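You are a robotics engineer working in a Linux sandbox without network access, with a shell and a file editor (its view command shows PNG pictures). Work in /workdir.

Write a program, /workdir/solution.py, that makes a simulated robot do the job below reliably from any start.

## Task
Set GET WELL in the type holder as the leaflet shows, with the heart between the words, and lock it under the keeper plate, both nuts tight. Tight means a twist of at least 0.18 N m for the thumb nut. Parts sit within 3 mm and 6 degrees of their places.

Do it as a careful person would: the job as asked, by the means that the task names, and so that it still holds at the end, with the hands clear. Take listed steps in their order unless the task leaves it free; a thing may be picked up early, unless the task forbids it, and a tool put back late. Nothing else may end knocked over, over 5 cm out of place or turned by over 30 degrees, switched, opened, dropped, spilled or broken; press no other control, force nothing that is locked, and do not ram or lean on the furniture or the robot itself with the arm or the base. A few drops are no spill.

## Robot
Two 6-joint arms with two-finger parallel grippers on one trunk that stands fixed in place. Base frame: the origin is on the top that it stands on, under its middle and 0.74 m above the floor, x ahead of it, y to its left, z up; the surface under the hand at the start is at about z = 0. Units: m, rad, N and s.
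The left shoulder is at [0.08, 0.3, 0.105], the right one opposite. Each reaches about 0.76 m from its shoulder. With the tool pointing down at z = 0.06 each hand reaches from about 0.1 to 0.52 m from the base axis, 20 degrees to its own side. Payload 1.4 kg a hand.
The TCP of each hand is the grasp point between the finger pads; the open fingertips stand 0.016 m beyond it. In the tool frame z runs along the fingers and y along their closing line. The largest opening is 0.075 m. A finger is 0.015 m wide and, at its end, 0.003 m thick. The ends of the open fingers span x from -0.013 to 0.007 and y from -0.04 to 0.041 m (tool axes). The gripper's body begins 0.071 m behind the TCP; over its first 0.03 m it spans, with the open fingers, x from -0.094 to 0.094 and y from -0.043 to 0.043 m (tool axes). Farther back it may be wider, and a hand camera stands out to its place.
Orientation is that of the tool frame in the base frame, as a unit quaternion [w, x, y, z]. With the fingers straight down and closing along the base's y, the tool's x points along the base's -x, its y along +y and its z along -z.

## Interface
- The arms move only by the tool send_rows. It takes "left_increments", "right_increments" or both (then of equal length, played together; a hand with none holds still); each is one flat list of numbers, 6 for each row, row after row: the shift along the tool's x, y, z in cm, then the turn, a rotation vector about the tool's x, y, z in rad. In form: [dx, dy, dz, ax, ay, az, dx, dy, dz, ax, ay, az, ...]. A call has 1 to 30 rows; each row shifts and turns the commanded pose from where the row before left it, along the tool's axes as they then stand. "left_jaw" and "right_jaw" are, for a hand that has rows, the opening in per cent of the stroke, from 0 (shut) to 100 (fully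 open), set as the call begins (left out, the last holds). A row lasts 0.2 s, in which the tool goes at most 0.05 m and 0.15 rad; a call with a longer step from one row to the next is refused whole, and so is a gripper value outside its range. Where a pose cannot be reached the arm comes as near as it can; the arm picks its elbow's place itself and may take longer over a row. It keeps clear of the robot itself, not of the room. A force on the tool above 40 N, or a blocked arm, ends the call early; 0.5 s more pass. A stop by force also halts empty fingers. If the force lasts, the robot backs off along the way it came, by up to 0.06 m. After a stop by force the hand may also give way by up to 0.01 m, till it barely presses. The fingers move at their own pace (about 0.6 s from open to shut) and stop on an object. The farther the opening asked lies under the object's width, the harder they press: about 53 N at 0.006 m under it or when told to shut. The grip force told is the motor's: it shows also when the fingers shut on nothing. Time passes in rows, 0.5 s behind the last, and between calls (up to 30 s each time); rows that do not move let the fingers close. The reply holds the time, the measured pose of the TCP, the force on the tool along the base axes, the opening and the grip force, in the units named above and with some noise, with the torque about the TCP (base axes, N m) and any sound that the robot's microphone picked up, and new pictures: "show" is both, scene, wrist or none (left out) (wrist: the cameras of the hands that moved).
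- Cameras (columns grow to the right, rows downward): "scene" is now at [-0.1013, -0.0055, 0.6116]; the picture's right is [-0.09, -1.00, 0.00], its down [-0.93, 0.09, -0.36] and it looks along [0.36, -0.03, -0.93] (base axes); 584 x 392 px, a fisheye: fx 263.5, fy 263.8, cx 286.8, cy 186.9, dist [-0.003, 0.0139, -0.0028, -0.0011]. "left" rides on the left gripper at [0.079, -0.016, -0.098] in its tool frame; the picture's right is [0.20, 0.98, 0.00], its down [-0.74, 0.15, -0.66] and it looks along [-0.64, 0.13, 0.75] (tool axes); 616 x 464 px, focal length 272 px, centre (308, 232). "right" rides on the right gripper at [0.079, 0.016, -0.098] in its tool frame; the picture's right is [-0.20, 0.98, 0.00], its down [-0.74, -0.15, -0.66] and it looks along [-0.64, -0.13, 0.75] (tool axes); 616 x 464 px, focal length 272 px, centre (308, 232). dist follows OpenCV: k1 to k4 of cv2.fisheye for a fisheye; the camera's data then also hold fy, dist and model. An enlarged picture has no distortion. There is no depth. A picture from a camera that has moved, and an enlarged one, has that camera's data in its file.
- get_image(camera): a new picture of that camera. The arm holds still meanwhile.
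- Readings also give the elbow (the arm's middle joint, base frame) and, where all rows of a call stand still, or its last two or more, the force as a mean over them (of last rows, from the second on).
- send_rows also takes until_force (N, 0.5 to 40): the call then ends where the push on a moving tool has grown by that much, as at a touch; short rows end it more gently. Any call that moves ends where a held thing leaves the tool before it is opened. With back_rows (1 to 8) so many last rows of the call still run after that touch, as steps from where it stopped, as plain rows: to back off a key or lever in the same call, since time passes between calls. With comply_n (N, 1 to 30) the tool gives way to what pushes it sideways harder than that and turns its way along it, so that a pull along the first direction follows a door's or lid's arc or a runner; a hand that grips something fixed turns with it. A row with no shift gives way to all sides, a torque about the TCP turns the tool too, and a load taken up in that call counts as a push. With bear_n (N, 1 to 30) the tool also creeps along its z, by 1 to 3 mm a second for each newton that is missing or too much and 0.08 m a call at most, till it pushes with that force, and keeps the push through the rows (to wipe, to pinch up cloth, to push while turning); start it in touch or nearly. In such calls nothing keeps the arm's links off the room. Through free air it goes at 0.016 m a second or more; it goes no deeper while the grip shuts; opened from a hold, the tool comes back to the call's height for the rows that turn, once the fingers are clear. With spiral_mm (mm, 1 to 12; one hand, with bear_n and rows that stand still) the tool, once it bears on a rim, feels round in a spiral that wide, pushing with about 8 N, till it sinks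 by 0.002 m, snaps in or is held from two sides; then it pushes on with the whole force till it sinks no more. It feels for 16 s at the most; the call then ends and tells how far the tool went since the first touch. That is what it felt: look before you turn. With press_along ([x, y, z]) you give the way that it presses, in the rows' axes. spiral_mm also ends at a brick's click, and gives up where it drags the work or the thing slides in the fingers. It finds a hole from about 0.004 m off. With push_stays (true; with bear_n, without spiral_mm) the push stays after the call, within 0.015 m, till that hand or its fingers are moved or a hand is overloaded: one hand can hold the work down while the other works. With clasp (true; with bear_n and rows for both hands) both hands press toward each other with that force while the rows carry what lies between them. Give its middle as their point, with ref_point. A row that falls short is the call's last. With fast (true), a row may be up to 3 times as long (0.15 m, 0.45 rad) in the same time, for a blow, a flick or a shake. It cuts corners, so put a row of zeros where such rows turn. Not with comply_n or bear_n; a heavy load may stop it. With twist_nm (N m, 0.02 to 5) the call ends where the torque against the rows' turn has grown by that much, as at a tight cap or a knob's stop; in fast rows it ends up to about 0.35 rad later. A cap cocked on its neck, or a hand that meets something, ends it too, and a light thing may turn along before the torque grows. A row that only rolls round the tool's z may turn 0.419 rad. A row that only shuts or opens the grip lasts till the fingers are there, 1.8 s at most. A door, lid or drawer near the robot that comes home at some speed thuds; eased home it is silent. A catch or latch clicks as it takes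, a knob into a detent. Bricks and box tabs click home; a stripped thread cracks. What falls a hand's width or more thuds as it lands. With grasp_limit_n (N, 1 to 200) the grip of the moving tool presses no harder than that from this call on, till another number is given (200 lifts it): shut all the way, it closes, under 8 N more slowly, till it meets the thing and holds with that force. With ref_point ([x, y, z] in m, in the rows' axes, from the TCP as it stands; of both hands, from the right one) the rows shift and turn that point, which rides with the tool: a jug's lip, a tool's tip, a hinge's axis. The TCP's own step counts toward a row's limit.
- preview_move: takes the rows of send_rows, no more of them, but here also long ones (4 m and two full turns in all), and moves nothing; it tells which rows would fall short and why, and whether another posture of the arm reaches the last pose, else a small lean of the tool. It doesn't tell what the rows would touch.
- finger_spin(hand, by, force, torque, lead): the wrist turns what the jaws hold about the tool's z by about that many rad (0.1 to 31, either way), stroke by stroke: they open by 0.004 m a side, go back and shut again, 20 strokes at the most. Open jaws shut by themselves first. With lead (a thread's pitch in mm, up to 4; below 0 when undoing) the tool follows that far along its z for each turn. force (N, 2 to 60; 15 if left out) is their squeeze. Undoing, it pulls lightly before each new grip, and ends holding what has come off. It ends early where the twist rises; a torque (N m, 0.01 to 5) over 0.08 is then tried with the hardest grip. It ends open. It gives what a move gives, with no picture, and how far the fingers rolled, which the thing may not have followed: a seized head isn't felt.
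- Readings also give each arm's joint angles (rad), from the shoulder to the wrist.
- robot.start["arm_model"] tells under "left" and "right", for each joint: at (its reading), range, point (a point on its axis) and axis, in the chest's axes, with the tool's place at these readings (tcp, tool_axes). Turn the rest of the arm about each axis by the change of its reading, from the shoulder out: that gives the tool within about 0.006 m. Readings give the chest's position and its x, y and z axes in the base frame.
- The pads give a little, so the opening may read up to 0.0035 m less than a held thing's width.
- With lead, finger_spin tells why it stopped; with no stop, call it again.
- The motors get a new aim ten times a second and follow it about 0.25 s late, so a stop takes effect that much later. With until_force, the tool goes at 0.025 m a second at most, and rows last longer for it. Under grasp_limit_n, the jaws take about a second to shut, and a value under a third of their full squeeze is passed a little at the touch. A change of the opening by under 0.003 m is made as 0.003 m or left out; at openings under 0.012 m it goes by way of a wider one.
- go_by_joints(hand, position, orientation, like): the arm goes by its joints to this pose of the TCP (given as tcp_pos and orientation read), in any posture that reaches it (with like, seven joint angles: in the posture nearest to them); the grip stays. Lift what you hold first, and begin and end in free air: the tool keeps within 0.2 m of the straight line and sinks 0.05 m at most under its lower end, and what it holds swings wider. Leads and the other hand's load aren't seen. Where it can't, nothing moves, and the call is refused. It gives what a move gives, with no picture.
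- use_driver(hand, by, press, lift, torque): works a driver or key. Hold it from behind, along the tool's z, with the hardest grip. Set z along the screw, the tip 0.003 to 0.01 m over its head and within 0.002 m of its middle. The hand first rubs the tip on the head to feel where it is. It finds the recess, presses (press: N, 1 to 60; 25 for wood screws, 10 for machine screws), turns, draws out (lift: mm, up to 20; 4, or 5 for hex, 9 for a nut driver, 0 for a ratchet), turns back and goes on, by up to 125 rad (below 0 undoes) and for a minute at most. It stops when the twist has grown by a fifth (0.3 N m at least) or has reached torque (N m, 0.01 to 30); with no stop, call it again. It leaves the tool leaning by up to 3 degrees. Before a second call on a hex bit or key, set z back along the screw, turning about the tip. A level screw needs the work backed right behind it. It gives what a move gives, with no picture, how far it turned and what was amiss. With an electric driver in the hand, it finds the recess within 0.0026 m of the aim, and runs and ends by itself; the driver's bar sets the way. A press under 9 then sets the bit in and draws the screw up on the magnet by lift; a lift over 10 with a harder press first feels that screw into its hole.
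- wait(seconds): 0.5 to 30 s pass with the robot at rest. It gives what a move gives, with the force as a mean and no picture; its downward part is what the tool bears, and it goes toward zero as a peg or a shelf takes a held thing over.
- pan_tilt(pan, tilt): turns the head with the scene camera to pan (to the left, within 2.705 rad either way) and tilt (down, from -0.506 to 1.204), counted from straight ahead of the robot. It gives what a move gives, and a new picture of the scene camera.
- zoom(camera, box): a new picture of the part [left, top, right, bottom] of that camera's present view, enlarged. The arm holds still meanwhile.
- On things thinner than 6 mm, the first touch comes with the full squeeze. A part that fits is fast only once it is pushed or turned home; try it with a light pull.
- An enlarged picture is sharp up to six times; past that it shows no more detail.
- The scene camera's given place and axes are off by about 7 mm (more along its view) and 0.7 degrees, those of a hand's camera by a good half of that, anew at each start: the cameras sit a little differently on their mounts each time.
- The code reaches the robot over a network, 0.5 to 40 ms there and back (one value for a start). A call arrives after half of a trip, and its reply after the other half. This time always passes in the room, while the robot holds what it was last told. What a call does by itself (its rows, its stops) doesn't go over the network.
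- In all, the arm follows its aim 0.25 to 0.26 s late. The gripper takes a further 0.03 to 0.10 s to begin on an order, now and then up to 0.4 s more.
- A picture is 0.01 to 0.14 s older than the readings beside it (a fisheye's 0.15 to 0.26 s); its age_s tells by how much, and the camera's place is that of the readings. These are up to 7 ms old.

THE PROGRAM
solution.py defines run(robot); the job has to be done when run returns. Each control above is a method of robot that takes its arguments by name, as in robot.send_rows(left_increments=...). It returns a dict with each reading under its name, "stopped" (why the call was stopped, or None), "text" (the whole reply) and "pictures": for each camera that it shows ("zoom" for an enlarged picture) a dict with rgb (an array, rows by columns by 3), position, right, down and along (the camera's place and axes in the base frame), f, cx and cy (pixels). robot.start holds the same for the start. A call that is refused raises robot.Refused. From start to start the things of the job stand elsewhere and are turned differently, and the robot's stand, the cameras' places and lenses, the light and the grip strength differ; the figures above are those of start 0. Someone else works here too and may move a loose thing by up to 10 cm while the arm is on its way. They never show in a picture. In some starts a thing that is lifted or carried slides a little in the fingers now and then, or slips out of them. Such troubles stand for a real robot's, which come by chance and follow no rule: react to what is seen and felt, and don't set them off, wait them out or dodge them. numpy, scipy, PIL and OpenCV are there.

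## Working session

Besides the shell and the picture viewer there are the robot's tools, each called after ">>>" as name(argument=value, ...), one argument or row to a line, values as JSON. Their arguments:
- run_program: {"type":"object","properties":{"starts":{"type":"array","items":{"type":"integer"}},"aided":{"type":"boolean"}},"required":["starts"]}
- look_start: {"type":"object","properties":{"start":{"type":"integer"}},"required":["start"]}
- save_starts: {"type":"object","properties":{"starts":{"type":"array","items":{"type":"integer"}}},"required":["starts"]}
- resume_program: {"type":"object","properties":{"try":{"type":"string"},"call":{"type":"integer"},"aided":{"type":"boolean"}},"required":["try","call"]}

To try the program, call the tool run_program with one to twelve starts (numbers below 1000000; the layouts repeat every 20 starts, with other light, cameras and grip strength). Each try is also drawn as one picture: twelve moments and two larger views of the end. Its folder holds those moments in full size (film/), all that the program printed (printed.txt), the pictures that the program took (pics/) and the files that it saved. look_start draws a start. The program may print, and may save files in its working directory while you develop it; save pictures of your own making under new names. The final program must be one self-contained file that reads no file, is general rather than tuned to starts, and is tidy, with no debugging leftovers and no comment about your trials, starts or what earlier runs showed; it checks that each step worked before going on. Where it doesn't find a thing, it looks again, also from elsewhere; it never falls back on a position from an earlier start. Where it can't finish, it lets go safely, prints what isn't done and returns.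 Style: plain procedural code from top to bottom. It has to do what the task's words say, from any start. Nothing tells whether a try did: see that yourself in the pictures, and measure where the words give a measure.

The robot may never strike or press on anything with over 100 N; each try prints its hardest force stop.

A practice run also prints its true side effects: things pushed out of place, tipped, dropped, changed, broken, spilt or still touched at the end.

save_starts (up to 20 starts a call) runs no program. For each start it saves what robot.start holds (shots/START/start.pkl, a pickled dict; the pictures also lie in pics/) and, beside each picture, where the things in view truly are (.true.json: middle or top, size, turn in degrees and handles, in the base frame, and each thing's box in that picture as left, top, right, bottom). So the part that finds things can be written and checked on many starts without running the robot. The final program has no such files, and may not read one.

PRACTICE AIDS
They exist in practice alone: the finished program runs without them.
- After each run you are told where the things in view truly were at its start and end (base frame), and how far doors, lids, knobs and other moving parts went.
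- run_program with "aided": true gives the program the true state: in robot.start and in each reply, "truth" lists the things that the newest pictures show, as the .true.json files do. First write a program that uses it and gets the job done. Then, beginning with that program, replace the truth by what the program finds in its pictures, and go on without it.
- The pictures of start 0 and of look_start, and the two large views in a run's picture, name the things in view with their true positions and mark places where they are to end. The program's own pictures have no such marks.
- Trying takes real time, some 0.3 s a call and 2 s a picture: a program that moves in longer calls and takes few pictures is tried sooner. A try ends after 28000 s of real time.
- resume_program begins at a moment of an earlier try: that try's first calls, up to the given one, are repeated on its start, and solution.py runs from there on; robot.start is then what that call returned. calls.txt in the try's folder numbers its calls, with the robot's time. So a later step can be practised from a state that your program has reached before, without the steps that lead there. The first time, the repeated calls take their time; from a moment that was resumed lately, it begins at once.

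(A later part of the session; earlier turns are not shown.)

```bash
cd /workdir && cat src/e_arm*
```

```text
# ---------------------------------------------------------------- the arms

ARM_BASES = {"right": np.array([60.0, -300, 0]), "left": np.array([60.0, 300, 0])}
SHOULDER_AT, UPPER_ARM, FOREARM, WRIST = np.array([20.0, 0, 105]), 264.0, np.array([245.0, 0, 60]), 74.0
TOOL_OFFSET = np.array([44.0, 0, 166.2])
JOINT_LOW, JOINT_HIGH = np.array([[-2.4, -1.4, 0.52, -1.47, -1.45, -1.98], [2.4, 1.9, 2.95, 1.47, 1.45, 1.98]])
JOINT_FRICTION = np.array([6, 15, 14, 10, 10, 11]) * 1e-3
STROKE, TRAVEL_HEIGHT = 75.0, 95.0
HAND_BODY = box(42, 60, -130, -66) - X * 28
HAND_POINTS = box(25, 20, 0, 0)[::2] + Z * FINGERTIP


def tool_at(arm, joints):
    """The tool's pose for swing, shoulder, elbow, wrist pitch, wrist side and roll."""
    swing, shoulder, elbow, pitch, side, roll = joints
    return (shift(arm["base"]) @ turn(Z * swing) @ shift(SHOULDER_AT) @ turn(Y * shoulder) @ shift(Z * UPPER_ARM)
            @ turn(Y * (elbow - np.pi / 2)) @ shift(FOREARM) @ turn(Y * (pitch - np.pi / 2)) @ shift(-Z * WRIST)
            @ turn(X * side) @ turn(Z * roll) @ DOWNWARD @ shift(TOOL_OFFSET))


def polar(arm, pose):
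    """A tool pose as swing, the wrist's distance from the arm's base, the tool's height, lean, side lean and roll."""
    wrist = apply(pose, -TOOL_OFFSET) - arm["base"]
    swing = np.arctan2(wrist[1], wrist[0])
    axes = turn(-Z * swing) @ pose @ DOWNWARD
    return np.array([swing, length(wrist[:2]), pose[2, 3], np.arctan2(axes[0, 2], axes[2, 2]),
                     -np.arcsin(np.clip(axes[1, 2], -1, 1)), np.arctan2(axes[1, 0], axes[1, 1])])


def from_polar(arm, place):
    swing, distance, height, lean, side, roll = place
    pose = (shift(arm["base"]) @ turn(Z * swing) @ shift(X * distance) @ turn(Y * lean) @ turn(X * side)
            @ turn(Z * roll) @ DOWNWARD @ shift(TOOL_OFFSET))
    pose[2, 3] = height
    return pose


def joints_for(arm, pose):
    """The joint angles for a tool pose; beyond its reach the arm comes out stretched."""
    swing, distance, _, lean, side, roll = polar(arm, pose)
    ahead = distance - SHOULDER_AT[0] + WRIST * np.sin(lean)
    up = apply(pose, -TOOL_OFFSET)[2] - SHOULDER_AT[2] + WRIST * np.cos(lean)
    span, forearm = np.hypot(ahead, up), length(FOREARM)
    at_shoulder = np.arccos(np.clip((UPPER_ARM ** 2 + span ** 2 - forearm ** 2) / (2 * UPPER_ARM * span), -1, 1))
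    at_elbow = np.arccos(np.clip((UPPER_ARM ** 2 + forearm ** 2 - span ** 2) / (2 * UPPER_ARM * forearm), -1, 1))
    shoulder, elbow = np.arctan2(ahead, up) - at_shoulder, np.pi - at_elbow + np.arctan2(FOREARM[2], FOREARM[0])
    return np.array([swing, shoulder, elbow, lean + np.pi - shoulder - elbow, side, roll])


def joint_room(arm, pose):
    """How far the tightest joint is from its limit at a pose."""
    joints = joints_for(arm, pose) - arm["offsets"]
    return min((joints - JOINT_LOW).min(), (JOINT_HIGH - joints).min())


def read_pose(reading, name):
    w, x, y, z = reading[name + "_orientation"]
    pose = shift(1000 * np.array(reading[name + "_tcp_pos"]))
    pose[:3, :3] = Rotation.from_quat([x, y, z, w]).as_matrix()
    return pose


def make_arm(robot, name):
    """An arm's state. Its joints truly stand at their readings plus errors, and trail their aims by lag."""
    tool, view = read_pose(robot.start, name), make_view(robot.start["pictures"][name])
    lens = {"f": view["f"], "centre": view["centre"], "size": np.array(view["rgb"].shape[1::-1])}
    return {"robot": robot, "name": name, "base": ARM_BASES[name], "reading": robot.start, "command": tool,
            "mount": inverse(tool) @ view["pose"], "lens": lens, "grid": None,
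            "offsets": np.zeros(6), "errors": np.zeros(6), "lag": np.array([-JOINT_FRICTION, JOINT_FRICTION]),
            "in_step": False, "parked": False, "load": None}


def joints_now(arm):
    return joints_for(arm, read_pose(arm["reading"], arm["name"]))


def tool_now(arm):
    return tool_at(arm, joints_now(arm) + arm["errors"])


def gap_now(arm):
    return 1000 * arm["reading"][arm["name"] + "_finger_gap"]


def rows_through(start, poses, longest=45.0, widest=0.14):
    """The rows that lead the commanded pose from start through the poses."""
    rows = []
    for pose in poses:
        step = difference(pose, start)
        count = int(max(length(step[:3]) / longest, length(step[3:]) / widest)) + 1
        for _ in range(count):
            rows.append(np.r_[step[:3] @ start[:3, :3] / 10, step[3:] @ start[:3, :3]] / count)
            start = nudged(start, step / count)
    return np.array(rows).reshape(-1, 6)


def send(arm, aims, rest=1, gap=None, **options):
    """Runs the arm through joint aims and lets it rest for some rows; raises if it does not get through."""
    name, poses = arm["name"], [tool_at(arm, aim) for aim in aims]
    rows = np.vstack([rows_through(arm["command"], poses), np.zeros((rest, 6))])
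    if gap is not None:
        options[name + "_jaw"] = float(np.clip(100 * gap / STROKE, 0, 100))
    arm["parked"] = False
    for part in np.array_split(rows, (len(rows) + 29) // 30):
        arm["reading"] = arm["robot"].send_rows(**{name + "_increments": part.ravel().tolist()}, **options)
        trouble = arm["reading"]["stopped"] or ("out of reach" if "out of reach" in arm["reading"]["text"] else None)
        if trouble:
            arm["command"], arm["in_step"] = read_pose(arm["reading"], name), False
            raise RuntimeError(f"the {name} arm stopped: {trouble}")
    arm["command"] = poses[-1] if poses else arm["command"]


def get_in_step(arm):
    """Makes the commanded pose known again, by a move that sets it outright. Needs free air."""
    name, reading = arm["name"], arm["reading"]
    arm["command"] = read_pose(reading, name)
    arm["reading"] = arm["robot"].go_by_joints(hand=name, position=reading[name + "_tcp_pos"],
                                               orientation=reading[name + "_orientation"],
                                               like=reading[name + "_joint angles"])
    arm["in_step"] = True


def follow(arm, poses, share=1.0, learn=True, **options):
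    """Moves the tool through the poses, aiming each joint ahead by as much as its friction holds it back."""
    before, aim = joints_now(arm), joints_for(arm, arm["command"])
    middle, half = arm["lag"].mean(0), (arm["lag"][1] - arm["lag"][0]) / 2
    aims, reached, ways = [], before, np.zeros(6)
    for pose in poses:
        goal = joints_for(arm, pose) - arm["errors"]
        moving = np.abs(goal - reached) > 0.001
        ways = np.where(moving, np.sign(goal - reached), ways)
        aim, reached = np.where(moving, goal + middle + share * half * ways, aim), np.where(moving, goal, reached)
        aims.append(aim)
    send(arm, aims, **options)
    if learn:
        after = joints_now(arm)
        for side, way in enumerate((-1, 1)):
            stuck = way * (after - before) < 0.0015
            known = (ways == way) & (~stuck | (way * (aim - after - arm["lag"][side]) > 0))
            arm["lag"][side] += known * np.where(stuck, 1.0, 0.6) * (aim - after - arm["lag"][side])
        width = np.clip(arm["lag"][1] - arm["lag"][0], 0.8 * JOINT_FRICTION, 3.5 * JOINT_FRICTION)
        arm["lag"] = np.clip(arm["lag"].mean(0), -0.04, 0.04) + np.outer([-0.5, 0.5], width)


def line(start, end, step=15.0):
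    way = difference(end, start)
    count = int(max(length(way[:3]) / step, length(way[3:]) / 0.08)) + 1
    return [nudged(start, way * k / count) for k in range(1, count + 1)]


def farthest(pose, other, points):
    """The most that any of the points differs between two poses."""
    return length(apply(pose, points) - apply(other, points)).max()


def least_correction(arm, target, points):
    """The tool's pose after the smallest turn of the joints that brings its points about to their target."""
    joints = joints_now(arm) + arm["errors"]
    here = apply(tool_at(arm, joints), points).ravel()
    slopes = np.array([apply(tool_at(arm, joints + step), points).ravel() - here for step in 1e-4 * np.eye(6)]) / 1e-4
    damping = len(points) * np.diag([25.0, 25, 25, 12, 12, 4]) ** 2
    return tool_at(arm, joints + np.linalg.solve(slopes @ slopes.T + damping, slopes @ (apply(target, points).ravel() - here)))


def move_to(arm, target, within=1.0, points=HAND_POINTS, **options):
    """Moves the tool straight through free air, and corrects it till the points of the tool are within bounds."""
    follow(arm, line(tool_now(arm), target), 0.8, **options)
    for _ in range(4):
        if farthest(tool_now(arm), target, points) < within:
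            break
        follow(arm, [least_correction(arm, target, points)])


def press_to(arm, target):
    """Moves the tool slowly toward a pose that it may not reach for what it meets."""
    follow(arm, line(tool_now(arm), target, 2.5), 0.8, learn=False, rest=2)


def come_down(arm, target, height):
    """Lowers the tool onto a pose from a height above it.

    Each joint arrives from the same side every time, so that its play and friction repeat themselves.
    """
    above, here = shift(Z * height) @ target, tool_now(arm)
    lifted, top = shift(Z * max(above[2, 3] - here[2, 3], 0)) @ here, joints_for(arm, above)
    aside = tool_at(arm, top + np.where(joints_for(arm, target) < top - 0.0005, 0.008, -0.008))
    follow(arm, 2 * [lifted] + line(lifted, aside) + 2 * [aside] + 3 * [above] + line(above, target, 2.5), learn=False, rest=2)


def route(arm, start, end):
    """Tool poses from start to end, clear above the things and well away from the arm's own base."""
    first, last = polar(arm, start), polar(arm, end)
    height = max(first[2], last[2], TRAVEL_HEIGHT)
    corners = [first, np.r_[first[:2], height, first[3:]], np.r_[first[0], max(first[1], 230), height, first[3:]],
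               np.r_[last[0], max(last[1], 230), height, last[3:]], np.r_[last[:2], height, last[3:]], last]
    poses = []
    for here, there in zip(corners, corners[1:]):
        way = np.abs(there - here)
        spin = abs((there - here)[[0, 5]].sum()) + way[3] + way[4]
        for share in np.linspace(0, 1, int(np.ceil(max((450 * way[0] + way[1] + way[2]) / 35, spin / 0.11))) + 1)[1:]:
            place = here + share * (there - here)
            while joint_room(arm, from_polar(arm, place)) < 0 and place[3] > there[3] - 0.6:
                place[3] -= 0.03
            poses.append(from_polar(arm, place if place[3] > there[3] - 0.6 else here + share * (there - here)))
    return poses or [end]


def clear_of_itself(arm, poses):
    """Asks the robot whether the arm can pass through the poses."""
    poses = poses[len(poses) % (len(poses) // 20 + 1)::len(poses) // 20 + 1] + poses[-1:]
    aims = [tool_at(arm, joints_for(arm, pose) - arm["errors"]) for pose in poses]
    rows = rows_through(arm["command"], aims, np.inf, np.inf)
    reply = arm["robot"].preview_move(**{arm["name"] + "_increments": rows.ravel().tolist()})
    return "fall short" not in reply["text"]


def travel(arm, target, **options):
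    arm["errors"] = arm["offsets"]
    follow(arm, route(arm, tool_now(arm), target), 0.8, rest=2, **options)


def park(arm):
    """Swings the arm aside, away from the other one."""
    travel(arm, from_polar(arm, [1.2 * np.sign(arm["base"][1]), 250, 160, 0, 0, 0]))
    arm["parked"] = True


def set_gap(arm, gap, **options):
    send(arm, [], rest=4, gap=gap, **options)
    return gap_now(arm)


# ---------------------------------------------------------------- the hand cameras

def look(arm):
    """A picture from the hand's camera. Where the mat's grid shows, it corrects the arm's errors at this place."""
    reply = arm["robot"].get_image(camera=arm["name"])
    view = make_view(reply["pictures"][arm["name"]])
    view["pose"] = tool_now(arm) @ arm["mount"]
    guess = inverse(arm["grid"]) @ view["pose"]
    seen = grid_pose(view, guess)
    if seen is not None:
        seen[:2, 3] = guess[:2, 3] + wrap(seen[:2, 3] - guess[:2, 3], GRID)
        if length(difference(seen, guess) / [9, 9, 7, 0.05, 0.05, 0.05]) < 1:
            view["pose"] = arm["grid"] @ seen
            arm["errors"] = joints_for(arm, view["pose"] @ inverse(arm["mount"])) - joints_now(arm)
    return view


def look_closely(arm, point, half_width):
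    """An enlarged picture from the hand's camera that takes in so much to either side of a point."""
    whole, size = {**arm["lens"], "pose": tool_now(arm) @ arm["mount"]}, arm["lens"]["size"]
    half = size / 2 * np.clip(2 * half_width * whole["f"] / length(point - whole["pose"][:3, 3]) / size[1], 0.17, 1)
    middle = np.clip(project(whole, point), half, size - half)
    reply = arm["robot"].zoom(camera=arm["name"], box=np.round(np.r_[middle - half, middle + half]).astype(int).tolist())
    view = make_view(reply["pictures"]["zoom"])
    view["pose"] = whole["pose"]
    return view


def hand_solids(arm):
    return [apply(tool_now(arm), corners) for corners in finger_shape(gap_now(arm))["solids"] + [HAND_BODY]]


def find_fingers(arm):
    """Corrects the camera's place on the hand by where it sees the open fingers; says whether it saw them."""
    view = {**look_closely(arm, apply(tool_now(arm), Z * 2), 42), "pose": arm["mount"]}
    spread = [6, 6, 6, 0.002, 0.002, 0.002]
    pose, score = search_edges(view, finger_shape(gap_now(arm)), np.eye(4), spread, lattice(1.5, 12, 12, 12), tries=12)
    if score > 0.6:
        arm["mount"] = inverse(pose) @ arm["mount"]
    return score > 0.6


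def fit_arm(arm, sightings):
    """Finds the joints' offsets, the camera's turn on its mount and the grid's place from sightings of the grid."""
    def unpack(values):
        return np.r_[0, values[:5]], turn(values[5:8]) @ arm["mount"], standing(*values[8:10], 0, values[10])

    def gaps(values):
        offsets, mount, grid = unpack(values)
        return np.array([difference(inverse(grid) @ tool_at(arm, joints + offsets) @ mount, seen)
                         for joints, seen in sightings])

    def misfit(values, sideways):
        found = gaps(values)
        found[:, :2] = sideways * wrap(found[:, :2], GRID)
        doubts = [0.015, 0.015, 0.025, 0.03, 0.035, 0.006, 0.006, 0.006]
        return np.r_[(found / [1.3, 1.3, 1, 0.006, 0.006, 0.006]).ravel(), values[:8] / doubts]

    def solve(values, sideways):
        return least_squares(misfit, values, args=(sideways,), loss="soft_l1", x_scale="jac", max_nfev=12)

    level, fits = solve(np.zeros(11), 0).x, []
    for roll in np.arange(-0.09, 0.1, 0.03):
        values = level + roll * np.isin(np.arange(11), (4, 10))
        values[8:10] += np.angle(np.exp(2j * np.pi * gaps(values)[:, :2] / GRID).sum(0)) * GRID / (2 * np.pi)
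        fits.append(solve(values, 1))
    arm["offsets"], arm["mount"], arm["grid"] = unpack(min(fits, key=lambda fit: fit.cost).x)
    arm["errors"] = arm["offsets"]


def calibrate(arm):
    """Learns how far the arm and its camera truly are from their readings, by looking at the mat from several poses."""
    get_in_step(arm)
    inward = -np.sign(arm["base"][1])
    places = [(0.3, 330, 115, 0, 0, 0.3), (0.5, 400, 110, -0.3, 0, -0.9), (0.85, 390, 110, -0.1, 0, 0),
              (0.9, 290, 115, 0, 0.25, 0.7), (0.6, 330, 110, 0, 0, 1.5), (0.35, 240, 130, -0.1, -0.2, 0.8),
              (0.75, 240, 110, 0, 0, -0.3), (0.7, 350, 150, -0.3, 0, 0.6), (1.0, 350, 105, 0, 0, -0.8),
              (0.15, 300, 120, 0, 0, 1.0)]
    sightings, fingers = [], False
    for place in places:
        travel(arm, from_polar(arm, np.array(place) * [inward, 1, 1, 1, inward, inward]), gap=STROKE)
        fingers = fingers or find_fingers(arm)
        view = make_view(arm["robot"].get_image(camera=arm["name"])["pictures"][arm["name"]])
        seen = grid_pose(view, tool_now(arm) @ arm["mount"])
        sightings += [] if seen is None else [(joints_now(arm), seen)]
        if fingers and len(sightings) >= 7:
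            break
    if not fingers or len(sightings) < 4:
        raise RuntimeError(f"the {arm['name']} camera does not show its fingers and the mat's grid")
    fit_arm(arm, sightings)
```

```bash
cd /workdir && cat src/f_survey* src/g_plan*
```

```text
# ---------------------------------------------------------------- keeping track of the things

SHAPES = {"block": BLOCK, "nut": NUT, "plate": PLATE, "holder": HOLDER}
MIDDLES = {"block": BLOCK_MIDDLE, "nut": Z * 12, "plate": Z * 3, "holder": Z * 0}
SCAN_PLACES = [("right", (-0.75, 270, 165, 0.3, 0, -0.5)), ("right", (-1.55, 270, 165, 0.3, 0, 0.5)),
               ("right", (0.3, 270, 165, 0.3, 0, 0)), ("right", (-0.35, 340, 170, 0, 0, 0)),
               ("right", (0.9, 320, 170, 0, 0, 0)), ("left", (-0.3, 300, 170, 0.1, 0, 0))]


def middle_of(thing):
    return apply(thing["pose"], MIDDLES[thing["kind"]])


def solids_of(things):
    return [apply(thing["pose"], corners) for thing in things for corners in SHAPES[thing["kind"]]["solids"]]


def loose(world, kind):
    return [thing for thing in world["things"] if thing["kind"] == kind and thing["seat"] is None]


def seated(world):
    return [thing for thing in world["things"] if thing["seat"] is not None]


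def holder_solids(world, but=None):
    """The holder's body and all that sits in it."""
    return solids_of([world["holder"]])[:1] + solids_of([thing for thing in seated(world) if thing is not but])


def forget(world, thing):
    world["things"] = [other for other in world["things"] if other is not thing]


def move_holder(world, pose):
    """Notes the holder's pose, and that of all that sits in it."""
    world["holder"]["pose"] = pose
    for thing in seated(world):
        thing["pose"] = pose @ thing["seat"]


def note(world, found, sure):
    """Adds a block or a nut to the known things, unless a better sighting of it is there; sure means seen from near."""
    found, middle = {**found, "sure": sure, "seat": None}, middle_of(found)
    on_holder = (np.abs(apply(inverse(world["holder"]["pose"]), middle)[:2]) < [135, 42]).all()
    if middle[0] > 570 or (on_holder and found["kind"] == "nut" and not sure):
        return
    for thing in world["things"]:
        if thing["kind"] == found["kind"] and length(middle_of(thing) - middle) < (12 if thing["seat"] is not None else 24):
            if thing["seat"] is None and (sure, found["merit"]) > (thing["sure"], thing["merit"]):
                thing.update(found)
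            return
    world["things"].append(found)


def make_way(world, arm=None):
    """Parks every arm but the one that is to work."""
    for other in world["arms"].values():
        if other is not arm and not other["parked"]:
            park(other)


def survey(world):
    """Looks over the whole table with the scene camera, part by part."""
    make_way(world)
    whole = world["robot"].pan_tilt(pan=0.0, tilt=1.1)["pictures"]["scene"]
    views = []
    for x, y in itertools.product((110, 390), (-560, -330, -100, 110, 300)):
        ray = apply(inverse(camera_pose(whole)), [x, y, 10])
        pixel = np.array([whole["cx"], whole["cy"]]) + whole["f"] * np.arctan2(length(ray[:2]), ray[2]) * unit(ray[:2])
        reply = world["robot"].zoom(camera="scene", box=np.round(np.r_[pixel - 56, pixel + 56]).astype(int).tolist())
        views.append(make_view(reply["pictures"]["zoom"]))
    for kind, pose in find_holder_and_plate(views).items():
        if not any(thing["kind"] == kind for thing in world["things"]):
            world["things"].append({"kind": kind, "pose": pose, "sign": None, "match": 0.0, "sure": False, "seat": None})
    holders = loose(world, "holder")
    if not holders:
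        raise LookupError("the type holder is not to be seen")
    world["holder"] = holders[0]
    move_holder(world, holders[0]["pose"])
    for view in views:
        for found in things_in(view):
            note(world, found, False)
    top = top_view(views, MAT_TOP)
    room = cv2.distanceTransform(np.pad(mat_mask(top), 1).astype(np.uint8), cv2.DIST_L2, 5)[1:-1, 1:-1] * MAP_STEP
    world["spots"] = on_level(top, np.argwhere(room[::8, ::8] > 42)[:, ::-1] * 8.0, MAT_TOP)


def look_about(world, arm):
    """Looks closely at every block or nut in the hand camera's view that isn't known to be there."""
    view, others = look(arm), hand_solids(arm)
    for pixels in brass_pieces(view) + dark_pieces(view, others):
        spot = on_level(view, pixels.mean(0), 17)
        known = [middle_of(thing) for thing in world["things"] if thing["sure"] or thing["match"] > 0.85]
        if length(spot - view["pose"][:3, 3]) < 380 and all(length(spot - middle) > 24 for middle in known):
            for found in things_in(look_closely(arm, spot, 40), others, spot):
                note(world, found, found["merit"] > 1.9)


def scan(world, places):
    """Looks about from above with the hand cameras, where the scene camera may be kept from seeing."""
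    for name, place in places:
        arm = world["arms"][name]
        make_way(world, arm)
        travel(arm, from_polar(arm, place))
        look_about(world, arm)


def fit_holder(world, arm, view, reach):
    """Finds the holder in a picture within a reach of where it was; says whether it is there."""
    holder, others = world["holder"], hand_solids(arm)
    others += solids_of([thing for thing in world["things"] if thing["seat"] is not None or thing is arm["load"]])
    spread = [3, 3, 1, 0.005, 0.005, 0.02]
    if reach > 5:
        pose, score = search_edges(view, HOLDER, holder["pose"], [20, 20, 1.5, 0.006, 0.006, 0.05],
                                   lattice(2.5, reach, reach, 0), np.arange(-2, 3) * DEGREE, others, 4)
        pockets_off = [pose @ shift(X * count * POCKET_PITCH) for count in (-2, -1, 1, 2)]
        rival = max(fit_edges(view, HOLDER, other, spread, 1.5, others)[1] for other in pockets_off)
    else:
        (pose, score), rival = fit_edges(view, HOLDER, holder["pose"], spread, reach, others), 0
    seen = score > max(0.5, rival - 0.05)
    if seen:
        move_holder(world, pose)
    return seen


def find_holder(world):
    """Finds the holder exactly, from where a hand camera sees the whole of it."""
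    for _ in range(3):
        middle = middle_of(world["holder"])
        arm = min(world["arms"].values(), key=lambda arm: length(middle - arm["base"]) + 150 * (arm["name"] == "left"))
        make_way(world, arm)
        swing = np.arctan2(*(middle - arm["base"])[1::-1])
        travel(arm, from_polar(arm, [swing, min(length(middle - arm["base"]) + 55, 380), 150, -0.15, 0, -swing]))
        if fit_holder(world, arm, look(arm), 30):
            world["holder"]["sure"] = True
            return
        forget(world, world["holder"])
        survey(world)
    raise LookupError("the type holder is not where the scene camera shows it")


# ---------------------------------------------------------------- choosing grips and places

MOST_LEAN, HOVER, PLAY, SWEEP = 35 * DEGREE, 45.0, 7.0, 1.75
ALIKE = {"block": [np.eye(4)], "plate": [np.eye(4), turn(Z * np.pi)],
         "nut": [turn(Z * angle) for angle in np.arange(0, 360, 30) * DEGREE]}
CORNERS = {"block": BLOCK_CORNERS, "nut": NUT_CORNERS, "plate": box(118, 20, 0, PLATE_THICKNESS)}


def make_grip(width, spin, lean, tip, cost, depth=0.0):
    """A way to hold a thing: the tool's pose on it, turned about its z and then leaning about the closing line."""
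    tool = shift(tip) @ turn(Z * spin * DEGREE) @ turn(X * np.pi) @ turn(Y * lean * DEGREE) @ shift(Z * (depth - FINGERTIP))
    return {"tool": tool, "width": width, "cost": cost}


# With the first grips a thing can be set in its place; the others serve to lay it ready for those.
SETTING_GRIPS = {
    "block": [make_grip(18, spin, lean, (2.5 * np.cos(spin * DEGREE), 0, 15.3), abs(lean) / 10 + spin / 180)
              for spin, lean in ((0, 0), (0, -12), (180, 0), (180, -12), (180, 12))],
    "plate": [make_grip(40, 0, lean, (ahead, 0, -2.5), abs(lean) / 10 + abs(ahead - 38) / 10)
              for ahead in (38, 0) for lean in (0, -15, 15)],
    "nut": [make_grip(28, 0, 0, (0, 0, 8.5), 0)]}
FETCHING_GRIPS = {
    "block": [make_grip(18, spin, lean, (0, 0, 15 + abs(lean) / 12), 0) for spin in (0, 180) for lean in range(-33, 34, 11)]
    + [make_grip(26, spin, lean, (0, 0, 8.5), 0.3, 2) for spin in (0, 180) for lean in range(45, 316, 10)]
    + [make_grip(16, spin, lean, (0, 0, 12), 0.1, 3) for spin in (90, 270) for lean in range(0, 360, 11)],
    "plate": [make_grip(40, 0, lean, (0, 0, -2.5), 0) for lean in range(-30, 31, 15)],
    "nut": [make_grip(28, 0, lean, (0, 0, 9), 0) for lean in range(-33, 34, 11)]}


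def hand_outline(gap):
    """Points on the fingers, the gripper's body and the camera, in the tool's frame."""
    levels = ((16, -6, 3), (10, -12, 3.5), (4, -17, 5), (-8, -26, 7), (-25, -37, 14), (-50, -50, 28))
    fingers = [(x, side * (gap / 2 + y), z) for z, back, thick in levels for x in np.linspace(back, 6, 5)
               for y in (0, thick) for side in (-1, 1)]
    return np.vstack([fingers, HAND_BODY, box(15, 35, -115, -75) + X * 80])


def clearance(points, things):
    """The least distance of the points from the things."""
    least = np.inf
    for thing in things:
        local = apply(inverse(thing["pose"]), points)
        for corners in SHAPES[thing["kind"]]["solids"]:
            least = min(least, length(local - np.clip(local, corners.min(0), corners.max(0))).min())
    return least


def hover_over(tool):
    return tool @ shift(-Z * HOVER)


def lean_of(tool):
    return np.pi - tilt_of(tool)


def effort(arm, tool, gap, things):
    """How awkward it is to bring the hand to a pose between the things; infinite where it can't be done."""
    if lean_of(tool) > MOST_LEAN + 0.1:
        return np.inf
    room = min(joint_room(arm, tool), joint_room(arm, hover_over(tool)))
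    if room < 0.02:
        return np.inf
    points = apply(tool, hand_outline(gap))
    from_base = length((points - arm["base"])[:, :2]).min()
    from_pole = length(points[:, :2]).min()
    near = [thing for thing in things if length(middle_of(thing) - tool[:3, 3]) < 230]
    free = clearance(np.vstack([points, points - 15 * tool[:3, 2]]), near)
    if free < 1.5 or from_base < 55 or from_pole < 45 or polar(arm, tool)[1] < 110:
        return np.inf
    return (lean_of(tool) ** 2 * 4 + max(0.3 - room, 0) * 8 + max(8 - free, 0) * 0.4
            + max(110 - min(from_base, from_pole), 0) * 0.03)


def besides(world, thing):
    return [other for other in world["things"] if other is not thing]


def picking_effort(world, arm, thing, pose, grip):
    tool, floor = pose @ grip["tool"], apply(pose, CORNERS[thing["kind"]])[:, 2].min()
    if lean_of(tool) > MOST_LEAN + 0.1 or apply(tool, HAND_POINTS * [0.24, 0.8, 1])[:, 2].min() < floor - 4 * (thing["kind"] == "plate"):
        return np.inf
    return grip["cost"] + effort(arm, tool, grip["width"] + 2 * PLAY, besides(world, thing))


def rolled_to(world, arm, seat, on_nut, roll):
    """A nut's seat, turned about the stud till the wrist that holds the nut so stands at a roll."""
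    for _ in range(6):
        seat = seat @ turn(Z * wrap(roll - polar(arm, world["holder"]["pose"] @ seat @ on_nut)[5]))
    return seat


def stroke(world, arm, seat, on_nut, rolls):
    """The tool's poses that turn a nut on its stud through the wrist's rolls."""
    return [world["holder"]["pose"] @ rolled_to(world, arm, seat, on_nut, roll) @ on_nut for roll in rolls]


def best_seating(world, arm, kind, seat, on_thing):
    """The least effort to seat a thing that the tool holds so, and the seat turned to suit."""
    seats = [seat @ alike for alike in ALIKE[kind]]
    if kind == "nut":
        seats = [rolled_to(world, arm, seat, on_thing, 1.3)]
        if min(joint_room(arm, tool) for tool in stroke(world, arm, seat, on_thing, np.linspace(-SWEEP, SWEEP, 7))) < 0.08:
            return np.inf, seat
    return min(((effort(arm, world["holder"]["pose"] @ way @ on_thing, 30, []), way) for way in seats), key=lambda way: way[0])


def setting_grips(world, kind, seat):
    """The arms and grips with which a thing can be seated, each with its effort."""
    ways = [(best_seating(world, arm, kind, seat, grip["tool"])[0] + 12 * (name == "left" and kind != "nut"), arm, grip)
            for name, arm in world["arms"].items() for grip in SETTING_GRIPS[kind]]
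    ways = sorted((way for way in ways if way[0] < np.inf), key=lambda way: way[0])
    if not ways:
        raise RuntimeError(f"no hand reaches the place for the {kind}")
    return ways


def laid_down(kind, held):
    """The pose in which to let go of a thing so that it comes out as upright as may be, the tool heading along x."""
    poses = [DOWNWARD @ turn(Y * lean) @ held for lean in np.linspace(-MOST_LEAN, MOST_LEAN, 29)]
    pose = min(poses, key=tilt_of)
    corners = apply(pose, CORNERS[kind])
    return shift(-np.r_[corners.mean(0)[:2], corners[:, 2].min()]) @ pose


def choose_grip(world, thing, seat):
    """The arm and the tool's pose to pick a thing up with: so that it can be seated at once, or else laid ready."""
    kind, ways = thing["kind"], []
    setting = setting_grips(world, kind, seat) if kind != "block" or thing["sign"] else []
    fetching = [(6 + 3 * (name == "left") + 6 * max(tilt_of(laid_down(kind, inverse(grip["tool"]))) - 0.3, 0), arm, grip)
                for name, arm in world["arms"].items() for grip in FETCHING_GRIPS[kind]]
    for (cost, arm, grip), alike in itertools.product(setting + fetching, ALIKE[kind]):
        cost += picking_effort(world, arm, thing, thing["pose"] @ alike, grip)
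        if cost < np.inf:
            away = np.abs(polar(arm, thing["pose"] @ alike @ grip["tool"]) - polar(arm, tool_now(arm)))[3:].sum()
            ways.append((cost + 0.3 * away + arm["parked"], arm, grip, thing["pose"] @ alike))
    for _, arm, grip, pose in sorted(ways, key=lambda way: way[0])[:25]:
        make_way(world, arm)
        if can_get_to(arm, pose @ grip["tool"]):
            thing["pose"] = pose
            return arm, grip
    raise RuntimeError(f"no hand can take hold of a {kind} where it lies")


def can_get_to(arm, tool):
    return clear_of_itself(arm, route(arm, tool_now(arm), hover_over(tool)) + [tool])


def choose_spot(world, arm, seat):
    """A pose on a free part of the mat to lay the arm's load down in, from where it can best be seated."""
    load = arm["load"]
    kind, others, laid = load["kind"], besides(world, load), laid_down(load["kind"], load["held"])
    setting, ways = setting_grips(world, kind, seat)[:2], []
    bases = [arm["base"], setting[0][1]["base"]]
    spots = sorted(world["spots"], key=lambda spot: max(abs(length(spot - base) - 290) for base in bases)
                   + 0.15 * length(spot - load["pose"][:3, 3]))
    spots = [spot for spot in spots if clearance(spot[None] + Z * 12, others) > 35]
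    for spot, angle in itertools.product(spots[:60:3], np.arange(0, 360, 30) * DEGREE):
        pose = standing(*spot, angle) @ laid
        cost = effort(arm, pose @ inverse(load["held"]), load["width"] + 2 * PLAY, others)
        if cost < np.inf and clearance(apply(pose, CORNERS[kind]), others) > 15:
            if tilt_of(pose) < 0.8:
                cost += min(first + picking_effort(world, setter, load, settled(pose) @ alike, grip)
                            for first, setter, grip in setting for alike in ALIKE[kind][::3 if kind == "nut" else 1])
            ways.append((cost, pose))
    for cost, pose in sorted(ways, key=lambda way: way[0])[:12]:
        if cost < np.inf and can_get_to(arm, pose @ inverse(load["held"])):
            return pose
    raise RuntimeError(f"there is no free spot to lay a {kind} down")


def settled(pose):
    """The upright pose on the mat that a tilted one falls into."""
    pose = nudged(pose, np.r_[0, 0, 0, unit(np.cross(pose[:3, 2], Z)) * tilt_of(pose)])
    return standing(*pose[:2, 3], MAT_TOP, heading(pose))
```

```bash
cd /workdir && cat src/h_task*
```

```text
# ---------------------------------------------------------------- picking up and laying down

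PINCH_FRAME = turn(X * np.pi / 2)
LEAST_SCORES = {"block": 0.45, "nut": 0.35, "plate": 0.45}
RIMS = {"block": POCKET_DEPTH, "plate": STUD_TOP - PLATE_SEAT, "nut": STUD_TOP - NUT_SEAT - NUT_TRAVEL}
LIGHT_GRIP, FULL_GRIP = 13, 200


def find_again(world, arm, thing):
    """Finds a thing exactly from above; says whether it is near where it was taken to be."""
    view, others, kind = look(arm), hand_solids(arm), thing["kind"]
    if kind == "plate":
        pose, score = search_edges(view, PLATE, thing["pose"], [20, 20, 3, 0.03, 0.015, 0.05], lattice(2.5, 25, 25, 0),
                                   np.arange(-3, 4) * DEGREE, others)
        found = [{"kind": kind, "pose": pose}] if score > LEAST_SCORES[kind] else []
    else:
        middle = middle_of(thing)
        found = things_in(look_closely(arm, middle, 32 if thing["sure"] else 48), others, middle)
        found = [other for other in found if other["kind"] == kind and length(middle_of(other) - middle) < 30]
    if found:
        best = min(found, key=lambda other: length(middle_of(other) - middle_of(thing)))
        if kind == "nut":
            best["pose"] = best["pose"] @ turn(Z * (heading(thing["pose"]) - heading(best["pose"])))
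        thing.update(best, sure=True)
    return bool(found)


def view_of(arm, thing):
    """A picture from the hand's camera that shows the whole of a thing, as large as may be."""
    return look(arm) if thing["kind"] == "plate" else look_closely(arm, middle_of(thing), 30)


def fit_load(arm, view, others=()):
    """Finds how the load sits between the fingers, where it may have slid and turned about the closing line."""
    load, frame = arm["load"], tool_now(arm) @ PINCH_FRAME
    view = {**view, "pose": inverse(frame) @ view["pose"]}
    others = [apply(inverse(frame), corners) for corners in [*hand_solids(arm), *others]]
    shape, pose = SHAPES[load["kind"]], inverse(PINCH_FRAME) @ load["held"]
    long = load["kind"] == "plate"
    spread = [2, 2, 0.5, 0.015, 0.015 if load["kind"] != "nut" else 1e-3, 0.05]
    fit = fit_edges(view, shape, pose, spread, 1.5, others)
    if fit[1] < 0.8 * load["score"]:
        angles = np.arange(-6, 7) * (1.5 if long else 5) * DEGREE
        spread = [8, 8, 0.5, 0.015, 0.015, 0.3]
        fit = max(fit, search_edges(view, shape, pose, spread, lattice(1.0, 9, 9, 0), angles, others, 8), key=lambda f: f[1])
    if fit[1] < LEAST_SCORES[load["kind"]]:
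        raise RuntimeError(f"the {load['kind']} is not to be seen between the fingers")
    load.update(held=PINCH_FRAME @ fit[0], pose=frame @ fit[0], score=fit[1])


def holds(arm):
    return arm["load"] is not None and abs(gap_now(arm) - arm["load"]["width"] + 1.5) < 4


def carry(arm):
    """Checks that the load is still in the hand, and notes where it is."""
    if not holds(arm):
        raise RuntimeError(f"the {arm['load']['kind']} has left the fingers")
    arm["load"]["pose"] = tool_now(arm) @ arm["load"]["held"]


def pick_up(world, arm, thing, grip):
    """Takes hold of a thing from the hover above it, and lifts it."""
    move_to(arm, hover_over(thing["pose"] @ grip["tool"]) @ shift(Z * 15), 2.0, gap=grip["width"] + 2 * PLAY)
    for back in (14, 0):
        move_to(arm, thing["pose"] @ grip["tool"] @ shift(-Z * back), 1.5 if back else 1.0)
        spread = [3, 3, 1.5, 0.015, 0.015, 1e-3 if thing["kind"] == "nut" else 0.04]
        pose, score = fit_edges(view_of(arm, thing), SHAPES[thing["kind"]], thing["pose"], spread, 2.5, hand_solids(arm))
        if score < LEAST_SCORES[thing["kind"]]:
            raise RuntimeError(f"the {thing['kind']} is no longer under the hand")
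        thing["pose"] = pose
    if farthest(tool_now(arm), thing["pose"] @ grip["tool"], HAND_POINTS[:, None].mean(0)) > 1.5:
        move_to(arm, thing["pose"] @ grip["tool"], 1.0)
    off = inverse(grip["tool"]) @ inverse(thing["pose"]) @ tool_now(arm)
    held = inverse(grip["tool"] @ shift(off[:3, 3] * [1, 0, 1]) @ turn(turn_of(off) * Y))
    set_gap(arm, 0, grasp_limit_n=FULL_GRIP)
    arm["load"] = thing
    thing.update(held=held, width=grip["width"], grip=grip, score=1.0, misses=0)
    carry(arm)
    follow(arm, line(tool_now(arm), shift(Z * 35) @ tool_now(arm) @ shift(-Z * 5)))
    carry(arm)
    fit_load(arm, view_of(arm, thing))


def let_go(arm):
    """Opens the fingers just clear of the load and draws the hand back."""
    load = arm["load"]
    carry(arm)
    set_gap(arm, load["width"] + 2 * PLAY - 4)
    arm["load"] = None
    follow(arm, line(tool_now(arm), hover_over(tool_now(arm))))


def lay_down(world, arm, seat):
    """Lays the load on a free spot of the mat."""
    load = arm["load"]
    while True:
        pose = choose_spot(world, arm, seat)
        travel(arm, shift(Z * HOVER) @ pose @ inverse(load["held"]))
        carry(arm)
        view = look(arm)
        ground = lattice(4, 24, 24, 0) + np.r_[apply(pose, MIDDLES[load["kind"]])[:2], MAT_TOP]
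        ground = ground[~hidden(view, ground, hand_solids(arm) + solids_of([load])) & in_picture(view, project(view, ground))]
        if (sample(mat_mask(view).astype(np.float32), project(view, ground)[None]) < 0.5).sum() <= 0.15 * len(ground):
            break
        world["spots"] = [spot for spot in world["spots"] if length(spot - pose[:3, 3]) > 50]
    fit_load(arm, view_of(arm, load))
    tool = pose @ inverse(load["held"])
    tool[2, 3] += MAT_TOP - apply(tool @ load["held"], CORNERS[load["kind"]])[:, 2].min()
    move_to(arm, shift(Z * 5) @ tool, 2.0)
    press_to(arm, shift(-Z * 1.5) @ tool)
    let_go(arm)
    load.update(pose=settled(load["pose"]) if tilt_of(load["pose"]) < 0.8 else load["pose"], sure=False)


# ---------------------------------------------------------------- seating a thing in the holder

def well_held(load):
    """Whether the load sits in the fingers nearly as one of the grips for seating has it."""
    if not any(load["grip"] is grip for grip in SETTING_GRIPS[load["kind"]]):
        return False
    off = inverse(load["grip"]["tool"]) @ inverse(load["held"]) @ shift(Z * FINGERTIP)
    slid, turned = off[:3, 3] - Z * FINGERTIP, abs(turn_of(off)[1])
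    most = {"block": (4.5, 3.5, 0.2), "plate": (12, 2.5, 0.2), "nut": (2.0, 3.0, 0.06)}[load["kind"]]
    return abs(slid[0]) < most[0] and abs(slid[2]) < most[1] and turned < most[2]


def telling_points(kind):
    """The points of a thing that have to meet their places."""
    return {"block": box(8, 13, 0, 0)[::2], "plate": np.outer(STUD_XS, X), "nut": drum(3, 0, 10, 4)}[kind]


def sight(world, arm, seat, reach):
    """Finds the holder and the load in one picture; gives the way of the load's telling points to their places."""
    load = arm["load"]
    carry(arm)
    view = look(arm)
    carry(arm)
    seen = fit_holder(world, arm, view, reach)
    if seen and load["kind"] != "plate":
        view = look_closely(arm, (apply(world["holder"]["pose"] @ seat, Z * RIMS[load["kind"]]) + middle_of(load)) / 2, 42)
        seen = fit_holder(world, arm, view, 1.0)
    if not seen:
        world["holder"]["sure"] = False
        raise RuntimeError("the type holder is not where it was")
    fit_load(arm, view, holder_solids(world))
    points = telling_points(load["kind"])
    return apply(world["holder"]["pose"] @ seat, points) - apply(load["pose"], points)


def line_up(world, arm, seat):
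    """Brings the load over its seat, clear of all that stands beside it."""
    load = arm["load"]
    for first in (True, False):
        tool = shift(Z * (RIMS[load["kind"]] + 25)) @ world["holder"]["pose"] @ seat @ inverse(load["held"])
        if farthest(tool_now(arm), tool, HAND_POINTS) > 40:
            travel(arm, tool)
        else:
            move_to(arm, tool, 2.0)
        if length(sight(world, arm, seat, 8 if first else 2.5)[:, :2]).max() < 4:
            break


def press_home(world, arm, seat):
    """Lowers the load to its rim, each time aiming off by what it missed before, till it goes in; then presses it down."""
    load, place, errors = arm["load"], world["holder"]["pose"] @ seat, arm["errors"]
    rim_height = RIMS[load["kind"]]
    for count in range(14):
        if not well_held(load):
            raise RuntimeError(f"the {load['kind']} has slid in the fingers")
        held, aim = load["held"], rim_height + (-5 if count else 3)
        come_down(arm, shift(Z * aim) @ place @ inverse(held), rim_height + 7 - aim)
        height = -sight(world, arm, seat, 2.5)[:, 2].min()
        miss = difference(shift(Z * aim) @ world["holder"]["pose"] @ seat, tool_now(arm) @ held)
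        arm["errors"] = errors
        if height < rim_height - 2.3:
            break
        place = nudged(place, miss * ([0.6, 0.6, 0, 0, 0, 0.6] if count else 0.9))
    else:
        raise RuntimeError(f"the {load['kind']} does not find its place")
    press_to(arm, shift(-Z * 3) @ place @ inverse(load["held"]))
    if height > 3.5 and -sight(world, arm, seat, 2.5)[:, 2].min() > 3.5:
        raise RuntimeError(f"the {load['kind']} does not go home")


def sits_right(world, arm, thing, seat):
    """Looks whether a thing that has been let go sits in its seat."""
    view = look(arm)
    fit_holder(world, arm, view, 2.5)
    thing["pose"] = pose = world["holder"]["pose"] @ seat
    view = view if thing["kind"] == "plate" else look_closely(arm, middle_of(thing), 35)
    spread = [1, 1, 3, 0.05, 0.05, 1e-3 if thing["kind"] == "nut" else 0.02]
    others = hand_solids(arm) + holder_solids(world, thing)
    thing["pose"], score = fit_edges(view, SHAPES[thing["kind"]], pose, spread, 1.5, others)
    return score > LEAST_SCORES[thing["kind"]] and farthest(thing["pose"], pose, telling_points(thing["kind"])) < 3


def set_in(world, arm, seat):
    """Seats the load in the holder and lets go of it; a nut gets its first turn on the thread."""
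    load = arm["load"]
    load["misses"] += 1
    line_up(world, arm, seat)
    press_home(world, arm, seat)
    if load["kind"] == "nut":
        turn_nut(world, arm, seat, inverse(load["held"]))
    let_go(arm)
    if not sits_right(world, arm, load, seat):
        raise RuntimeError(f"the {load['kind']} does not sit right")
    load.update(seat=seat.copy(), pose=world["holder"]["pose"] @ seat, tight=False)


# ---------------------------------------------------------------- tightening a nut

ON_NUT = SETTING_GRIPS["nut"][0]["tool"]
SNUG_TWIST, FULL_TWIST = 0.16, 0.37  # N m as read, with the wrist's friction


def twist_now(arm):
    return arm["reading"][arm["name"] + "_ft_torque"][2]


def rolls_to(arm, end, step):
    start = polar(arm, tool_now(arm))[5]
    return np.linspace(start, end, int(abs(end - start) / step) + 2)[1:]


def turn_nut(world, arm, seat, on_nut):
    """Turns a nut clockwise as far as the wrist goes, bearing on it lightly; says whether it has become stiff."""
    try:
        follow(arm, stroke(world, arm, seat @ shift(-Z * 1.5), on_nut, rolls_to(arm, -SWEEP, 0.115)),
               learn=False, twist_nm=0.22)
    except RuntimeError as stop:
        if "torque" not in str(stop):
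            raise
        return True
    return twist_now(arm) > SNUG_TWIST


def draw_tight(world, arm, seat):
    """Turns a snug nut on in small steps; says whether its twist has reached the full measure."""
    twists = [0.0]
    for tool in stroke(world, arm, seat, ON_NUT, rolls_to(arm, -SWEEP, 0.04)[:25]):
        follow(arm, [tool], learn=False, rest=2)
        twists.append(twist_now(arm))
        if np.mean(twists[-2:]) > FULL_TWIST:
            return True
    return False


def tighten(world, nut):
    """Runs a nut down its stud with a light grip that slips when it is snug, then draws it tight with a firm one."""
    _, arm, grip = setting_grips(world, "nut", nut["seat"])[0]
    make_way(world, arm)
    wide, snug = grip["width"] + 2 * PLAY, False
    travel(arm, hover_over(*stroke(world, arm, nut["seat"], ON_NUT, [SWEEP])), gap=wide)
    for _ in range(24):
        if not sits_right(world, arm, nut, nut["seat"]):
            world["holder"]["sure"] = False
            raise RuntimeError("the nut is not to be seen on its stud")
        nut["seat"][2, 3] = apply(inverse(world["holder"]["pose"]), nut["pose"][:3, 3])[2]
        snug = snug and nut["seat"][2, 3] < NUT_SEAT + 1.5
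        move_to(arm, *stroke(world, arm, nut["seat"], ON_NUT, [SWEEP]), 1.8)
        if abs(set_gap(arm, 0, grasp_limit_n=FULL_GRIP if snug else LIGHT_GRIP) - grip["width"] + 1.5) > 4:
            set_gap(arm, wide)
            raise RuntimeError("the fingers have missed the nut")
        nut["tight"] = snug and draw_tight(world, arm, nut["seat"])
        snug = snug or turn_nut(world, arm, nut["seat"], ON_NUT)
        set_gap(arm, wide)
        if nut["tight"]:
            return back_off(arm)
        if not arm["in_step"]:
            get_in_step(arm)
        follow(arm, stroke(world, arm, nut["seat"] @ shift(Z * 1.5), ON_NUT, rolls_to(arm, SWEEP, 0.115)), learn=False)
    raise LookupError("the nut does not get tight")


# ---------------------------------------------------------------- the job

def back_off(arm):
    """Draws the hand up into free air, and makes its commanded pose known again if it isn't."""
    if not arm["in_step"]:
        arm["command"] = read_pose(arm["reading"], arm["name"])
    tool = tool_now(arm)
    if tool[2, 3] < 80:
        follow(arm, line(tool, shift(Z * 25) @ tool @ shift(-Z * 20)), learn=False)
    if not arm["in_step"]:
        get_in_step(arm)


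def recover(world):
    """After a mishap: frees the hands, and looks for a thing that has left the fingers."""
    for arm in world["arms"].values():
        load = arm["load"]
        if load is not None and not holds(arm):
            arm["load"] = None
            forget(world, load)
            set_gap(arm, load["width"] + 2 * PLAY)
        if not arm["parked"]:
            back_off(arm)


def candidates(world, kind, sign, seat):
    """The loose things that are, or may turn out to be, the wanted one; the likeliest first."""
    place = (world["holder"]["pose"] @ seat)[:3, 3]
    named = [thing for thing in loose(world, kind) if thing["sign"] == sign]
    unclear = [thing for thing in loose(world, kind) if thing["sign"] != sign and (thing["sign"] is None or thing["match"] < 0.85)]
    return (sorted(named, key=lambda thing: length(middle_of(thing) - place) + 500 * (0 < thing["match"] < 0.85))
            + sorted(unclear, key=lambda thing: thing["match"]))


def fetch(world, kind, sign, seat):
    """Finds the wanted thing and picks it up; gives the arm that holds it."""
    searches = [SCAN_PLACES[:2], SCAN_PLACES[2:]]
    for _ in range(16):
        things = candidates(world, kind, sign, seat)
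        if not things:
            if not searches:
                break
            survey(world)
            if not candidates(world, kind, sign, seat):
                scan(world, searches.pop(0))
            continue
        thing = things[0]
        arm, grip = choose_grip(world, thing, seat)
        hover = hover_over(thing["pose"] @ grip["tool"])
        if farthest(tool_now(arm), hover, HAND_POINTS) < 25:
            move_to(arm, hover, 4.0, gap=STROKE)
        else:
            travel(arm, hover, gap=STROKE)
        if not find_again(world, arm, thing):
            forget(world, thing)
            look_about(world, arm)
        elif thing["sign"] == sign or (thing["sign"] is None and tilt_of(thing["pose"]) > 0.8):
            tool = thing["pose"] @ grip["tool"]
            if farthest(hover_over(tool), hover, HAND_POINTS) < 15 and picking_effort(world, arm, thing, thing["pose"], grip) < np.inf:
                pick_up(world, arm, thing, grip)
                return arm
        else:
            thing["match"] = 1.0
    raise LookupError(f"the {kind} is not to be found")


def bring(world, kind, sign, seat):
    """Takes a thing to its seat, or to a free spot from where it can be seated."""
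    laden = [arm for arm in world["arms"].values() if arm["load"] is not None]
    arm = laden[0] if laden else fetch(world, kind, sign, seat)
    make_way(world, arm)
    cost, turned = best_seating(world, arm, kind, seat, inverse(arm["load"]["held"]))
    if cost < np.inf and well_held(arm["load"]) and arm["load"]["misses"] < 3:
        set_in(world, arm, turned)
    else:
        lay_down(world, arm, seat)


def steps():
    """What the leaflet asks for, in its order: a name, the kind of thing, its sign and its seat in the holder."""
    blocks = [(f"the {sign} in pocket {k + 1}", "block", sign, shift([x, 0, -POCKET_DEPTH]))
              for k, (sign, x) in enumerate(zip(ROW, POCKET_XS))]
    nuts = [(f"the {side} nut", "nut", None, shift([x, 0, NUT_SEAT + NUT_TRAVEL]))
            for side, x in zip(("left", "right"), STUD_XS)]
    return blocks + [("the keeper plate", "plate", None, shift(Z * PLATE_SEAT))] + nuts


def sitting(world, kind, seat):
    """The thing that has been set in a seat, or None."""
    return next((thing for thing in seated(world) if thing["kind"] == kind and abs(thing["seat"][0, 3] - seat[0, 3]) < 1), None)


def steps_left(world):
    things = [(step, sitting(world, step[1], step[3])) for step in steps()]
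    return [step for step, thing in things if thing is None or (thing["kind"] == "nut" and not thing["tight"])]


def work(world):
    """Does the steps in their order, and tries again after a mishap."""
    tries, trouble = {}, None
    while steps_left(world):
        name, kind, sign, seat = steps_left(world)[0]
        tries[name] = tries.get(name, 0) + 1
        if tries[name] > 16:
            raise LookupError(f"{name} takes too many tries")
        try:
            if trouble:
                recover(world)
            trouble = None
            if not world["holder"]["sure"]:
                find_holder(world)
            if sitting(world, kind, seat):
                tighten(world, sitting(world, kind, seat))
            else:
                bring(world, kind, sign, seat)
        except (RuntimeError, world["robot"].Refused) as mishap:
            trouble = mishap
            print(f"Trying {name} again, as {mishap}.")


def run(robot):
    world = {"robot": robot, "arms": {name: make_arm(robot, name) for name in ARM_BASES}, "things": []}
    try:
        for arm in world["arms"].values():
            get_in_step(arm)
        for name in ("left", "right"):
            make_way(world, world["arms"][name])
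            calibrate(world["arms"][name])
        survey(world)
        scan(world, SCAN_PLACES[:2])
        work(world)
        print("GET WELL is set, with the heart between the words, and both nuts are tight.")
    except (LookupError, RuntimeError, robot.Refused) as trouble:
        print(f"Not done: {', '.join(step[0] for step in steps_left(world))}; {trouble}.")
    make_way(world)
```

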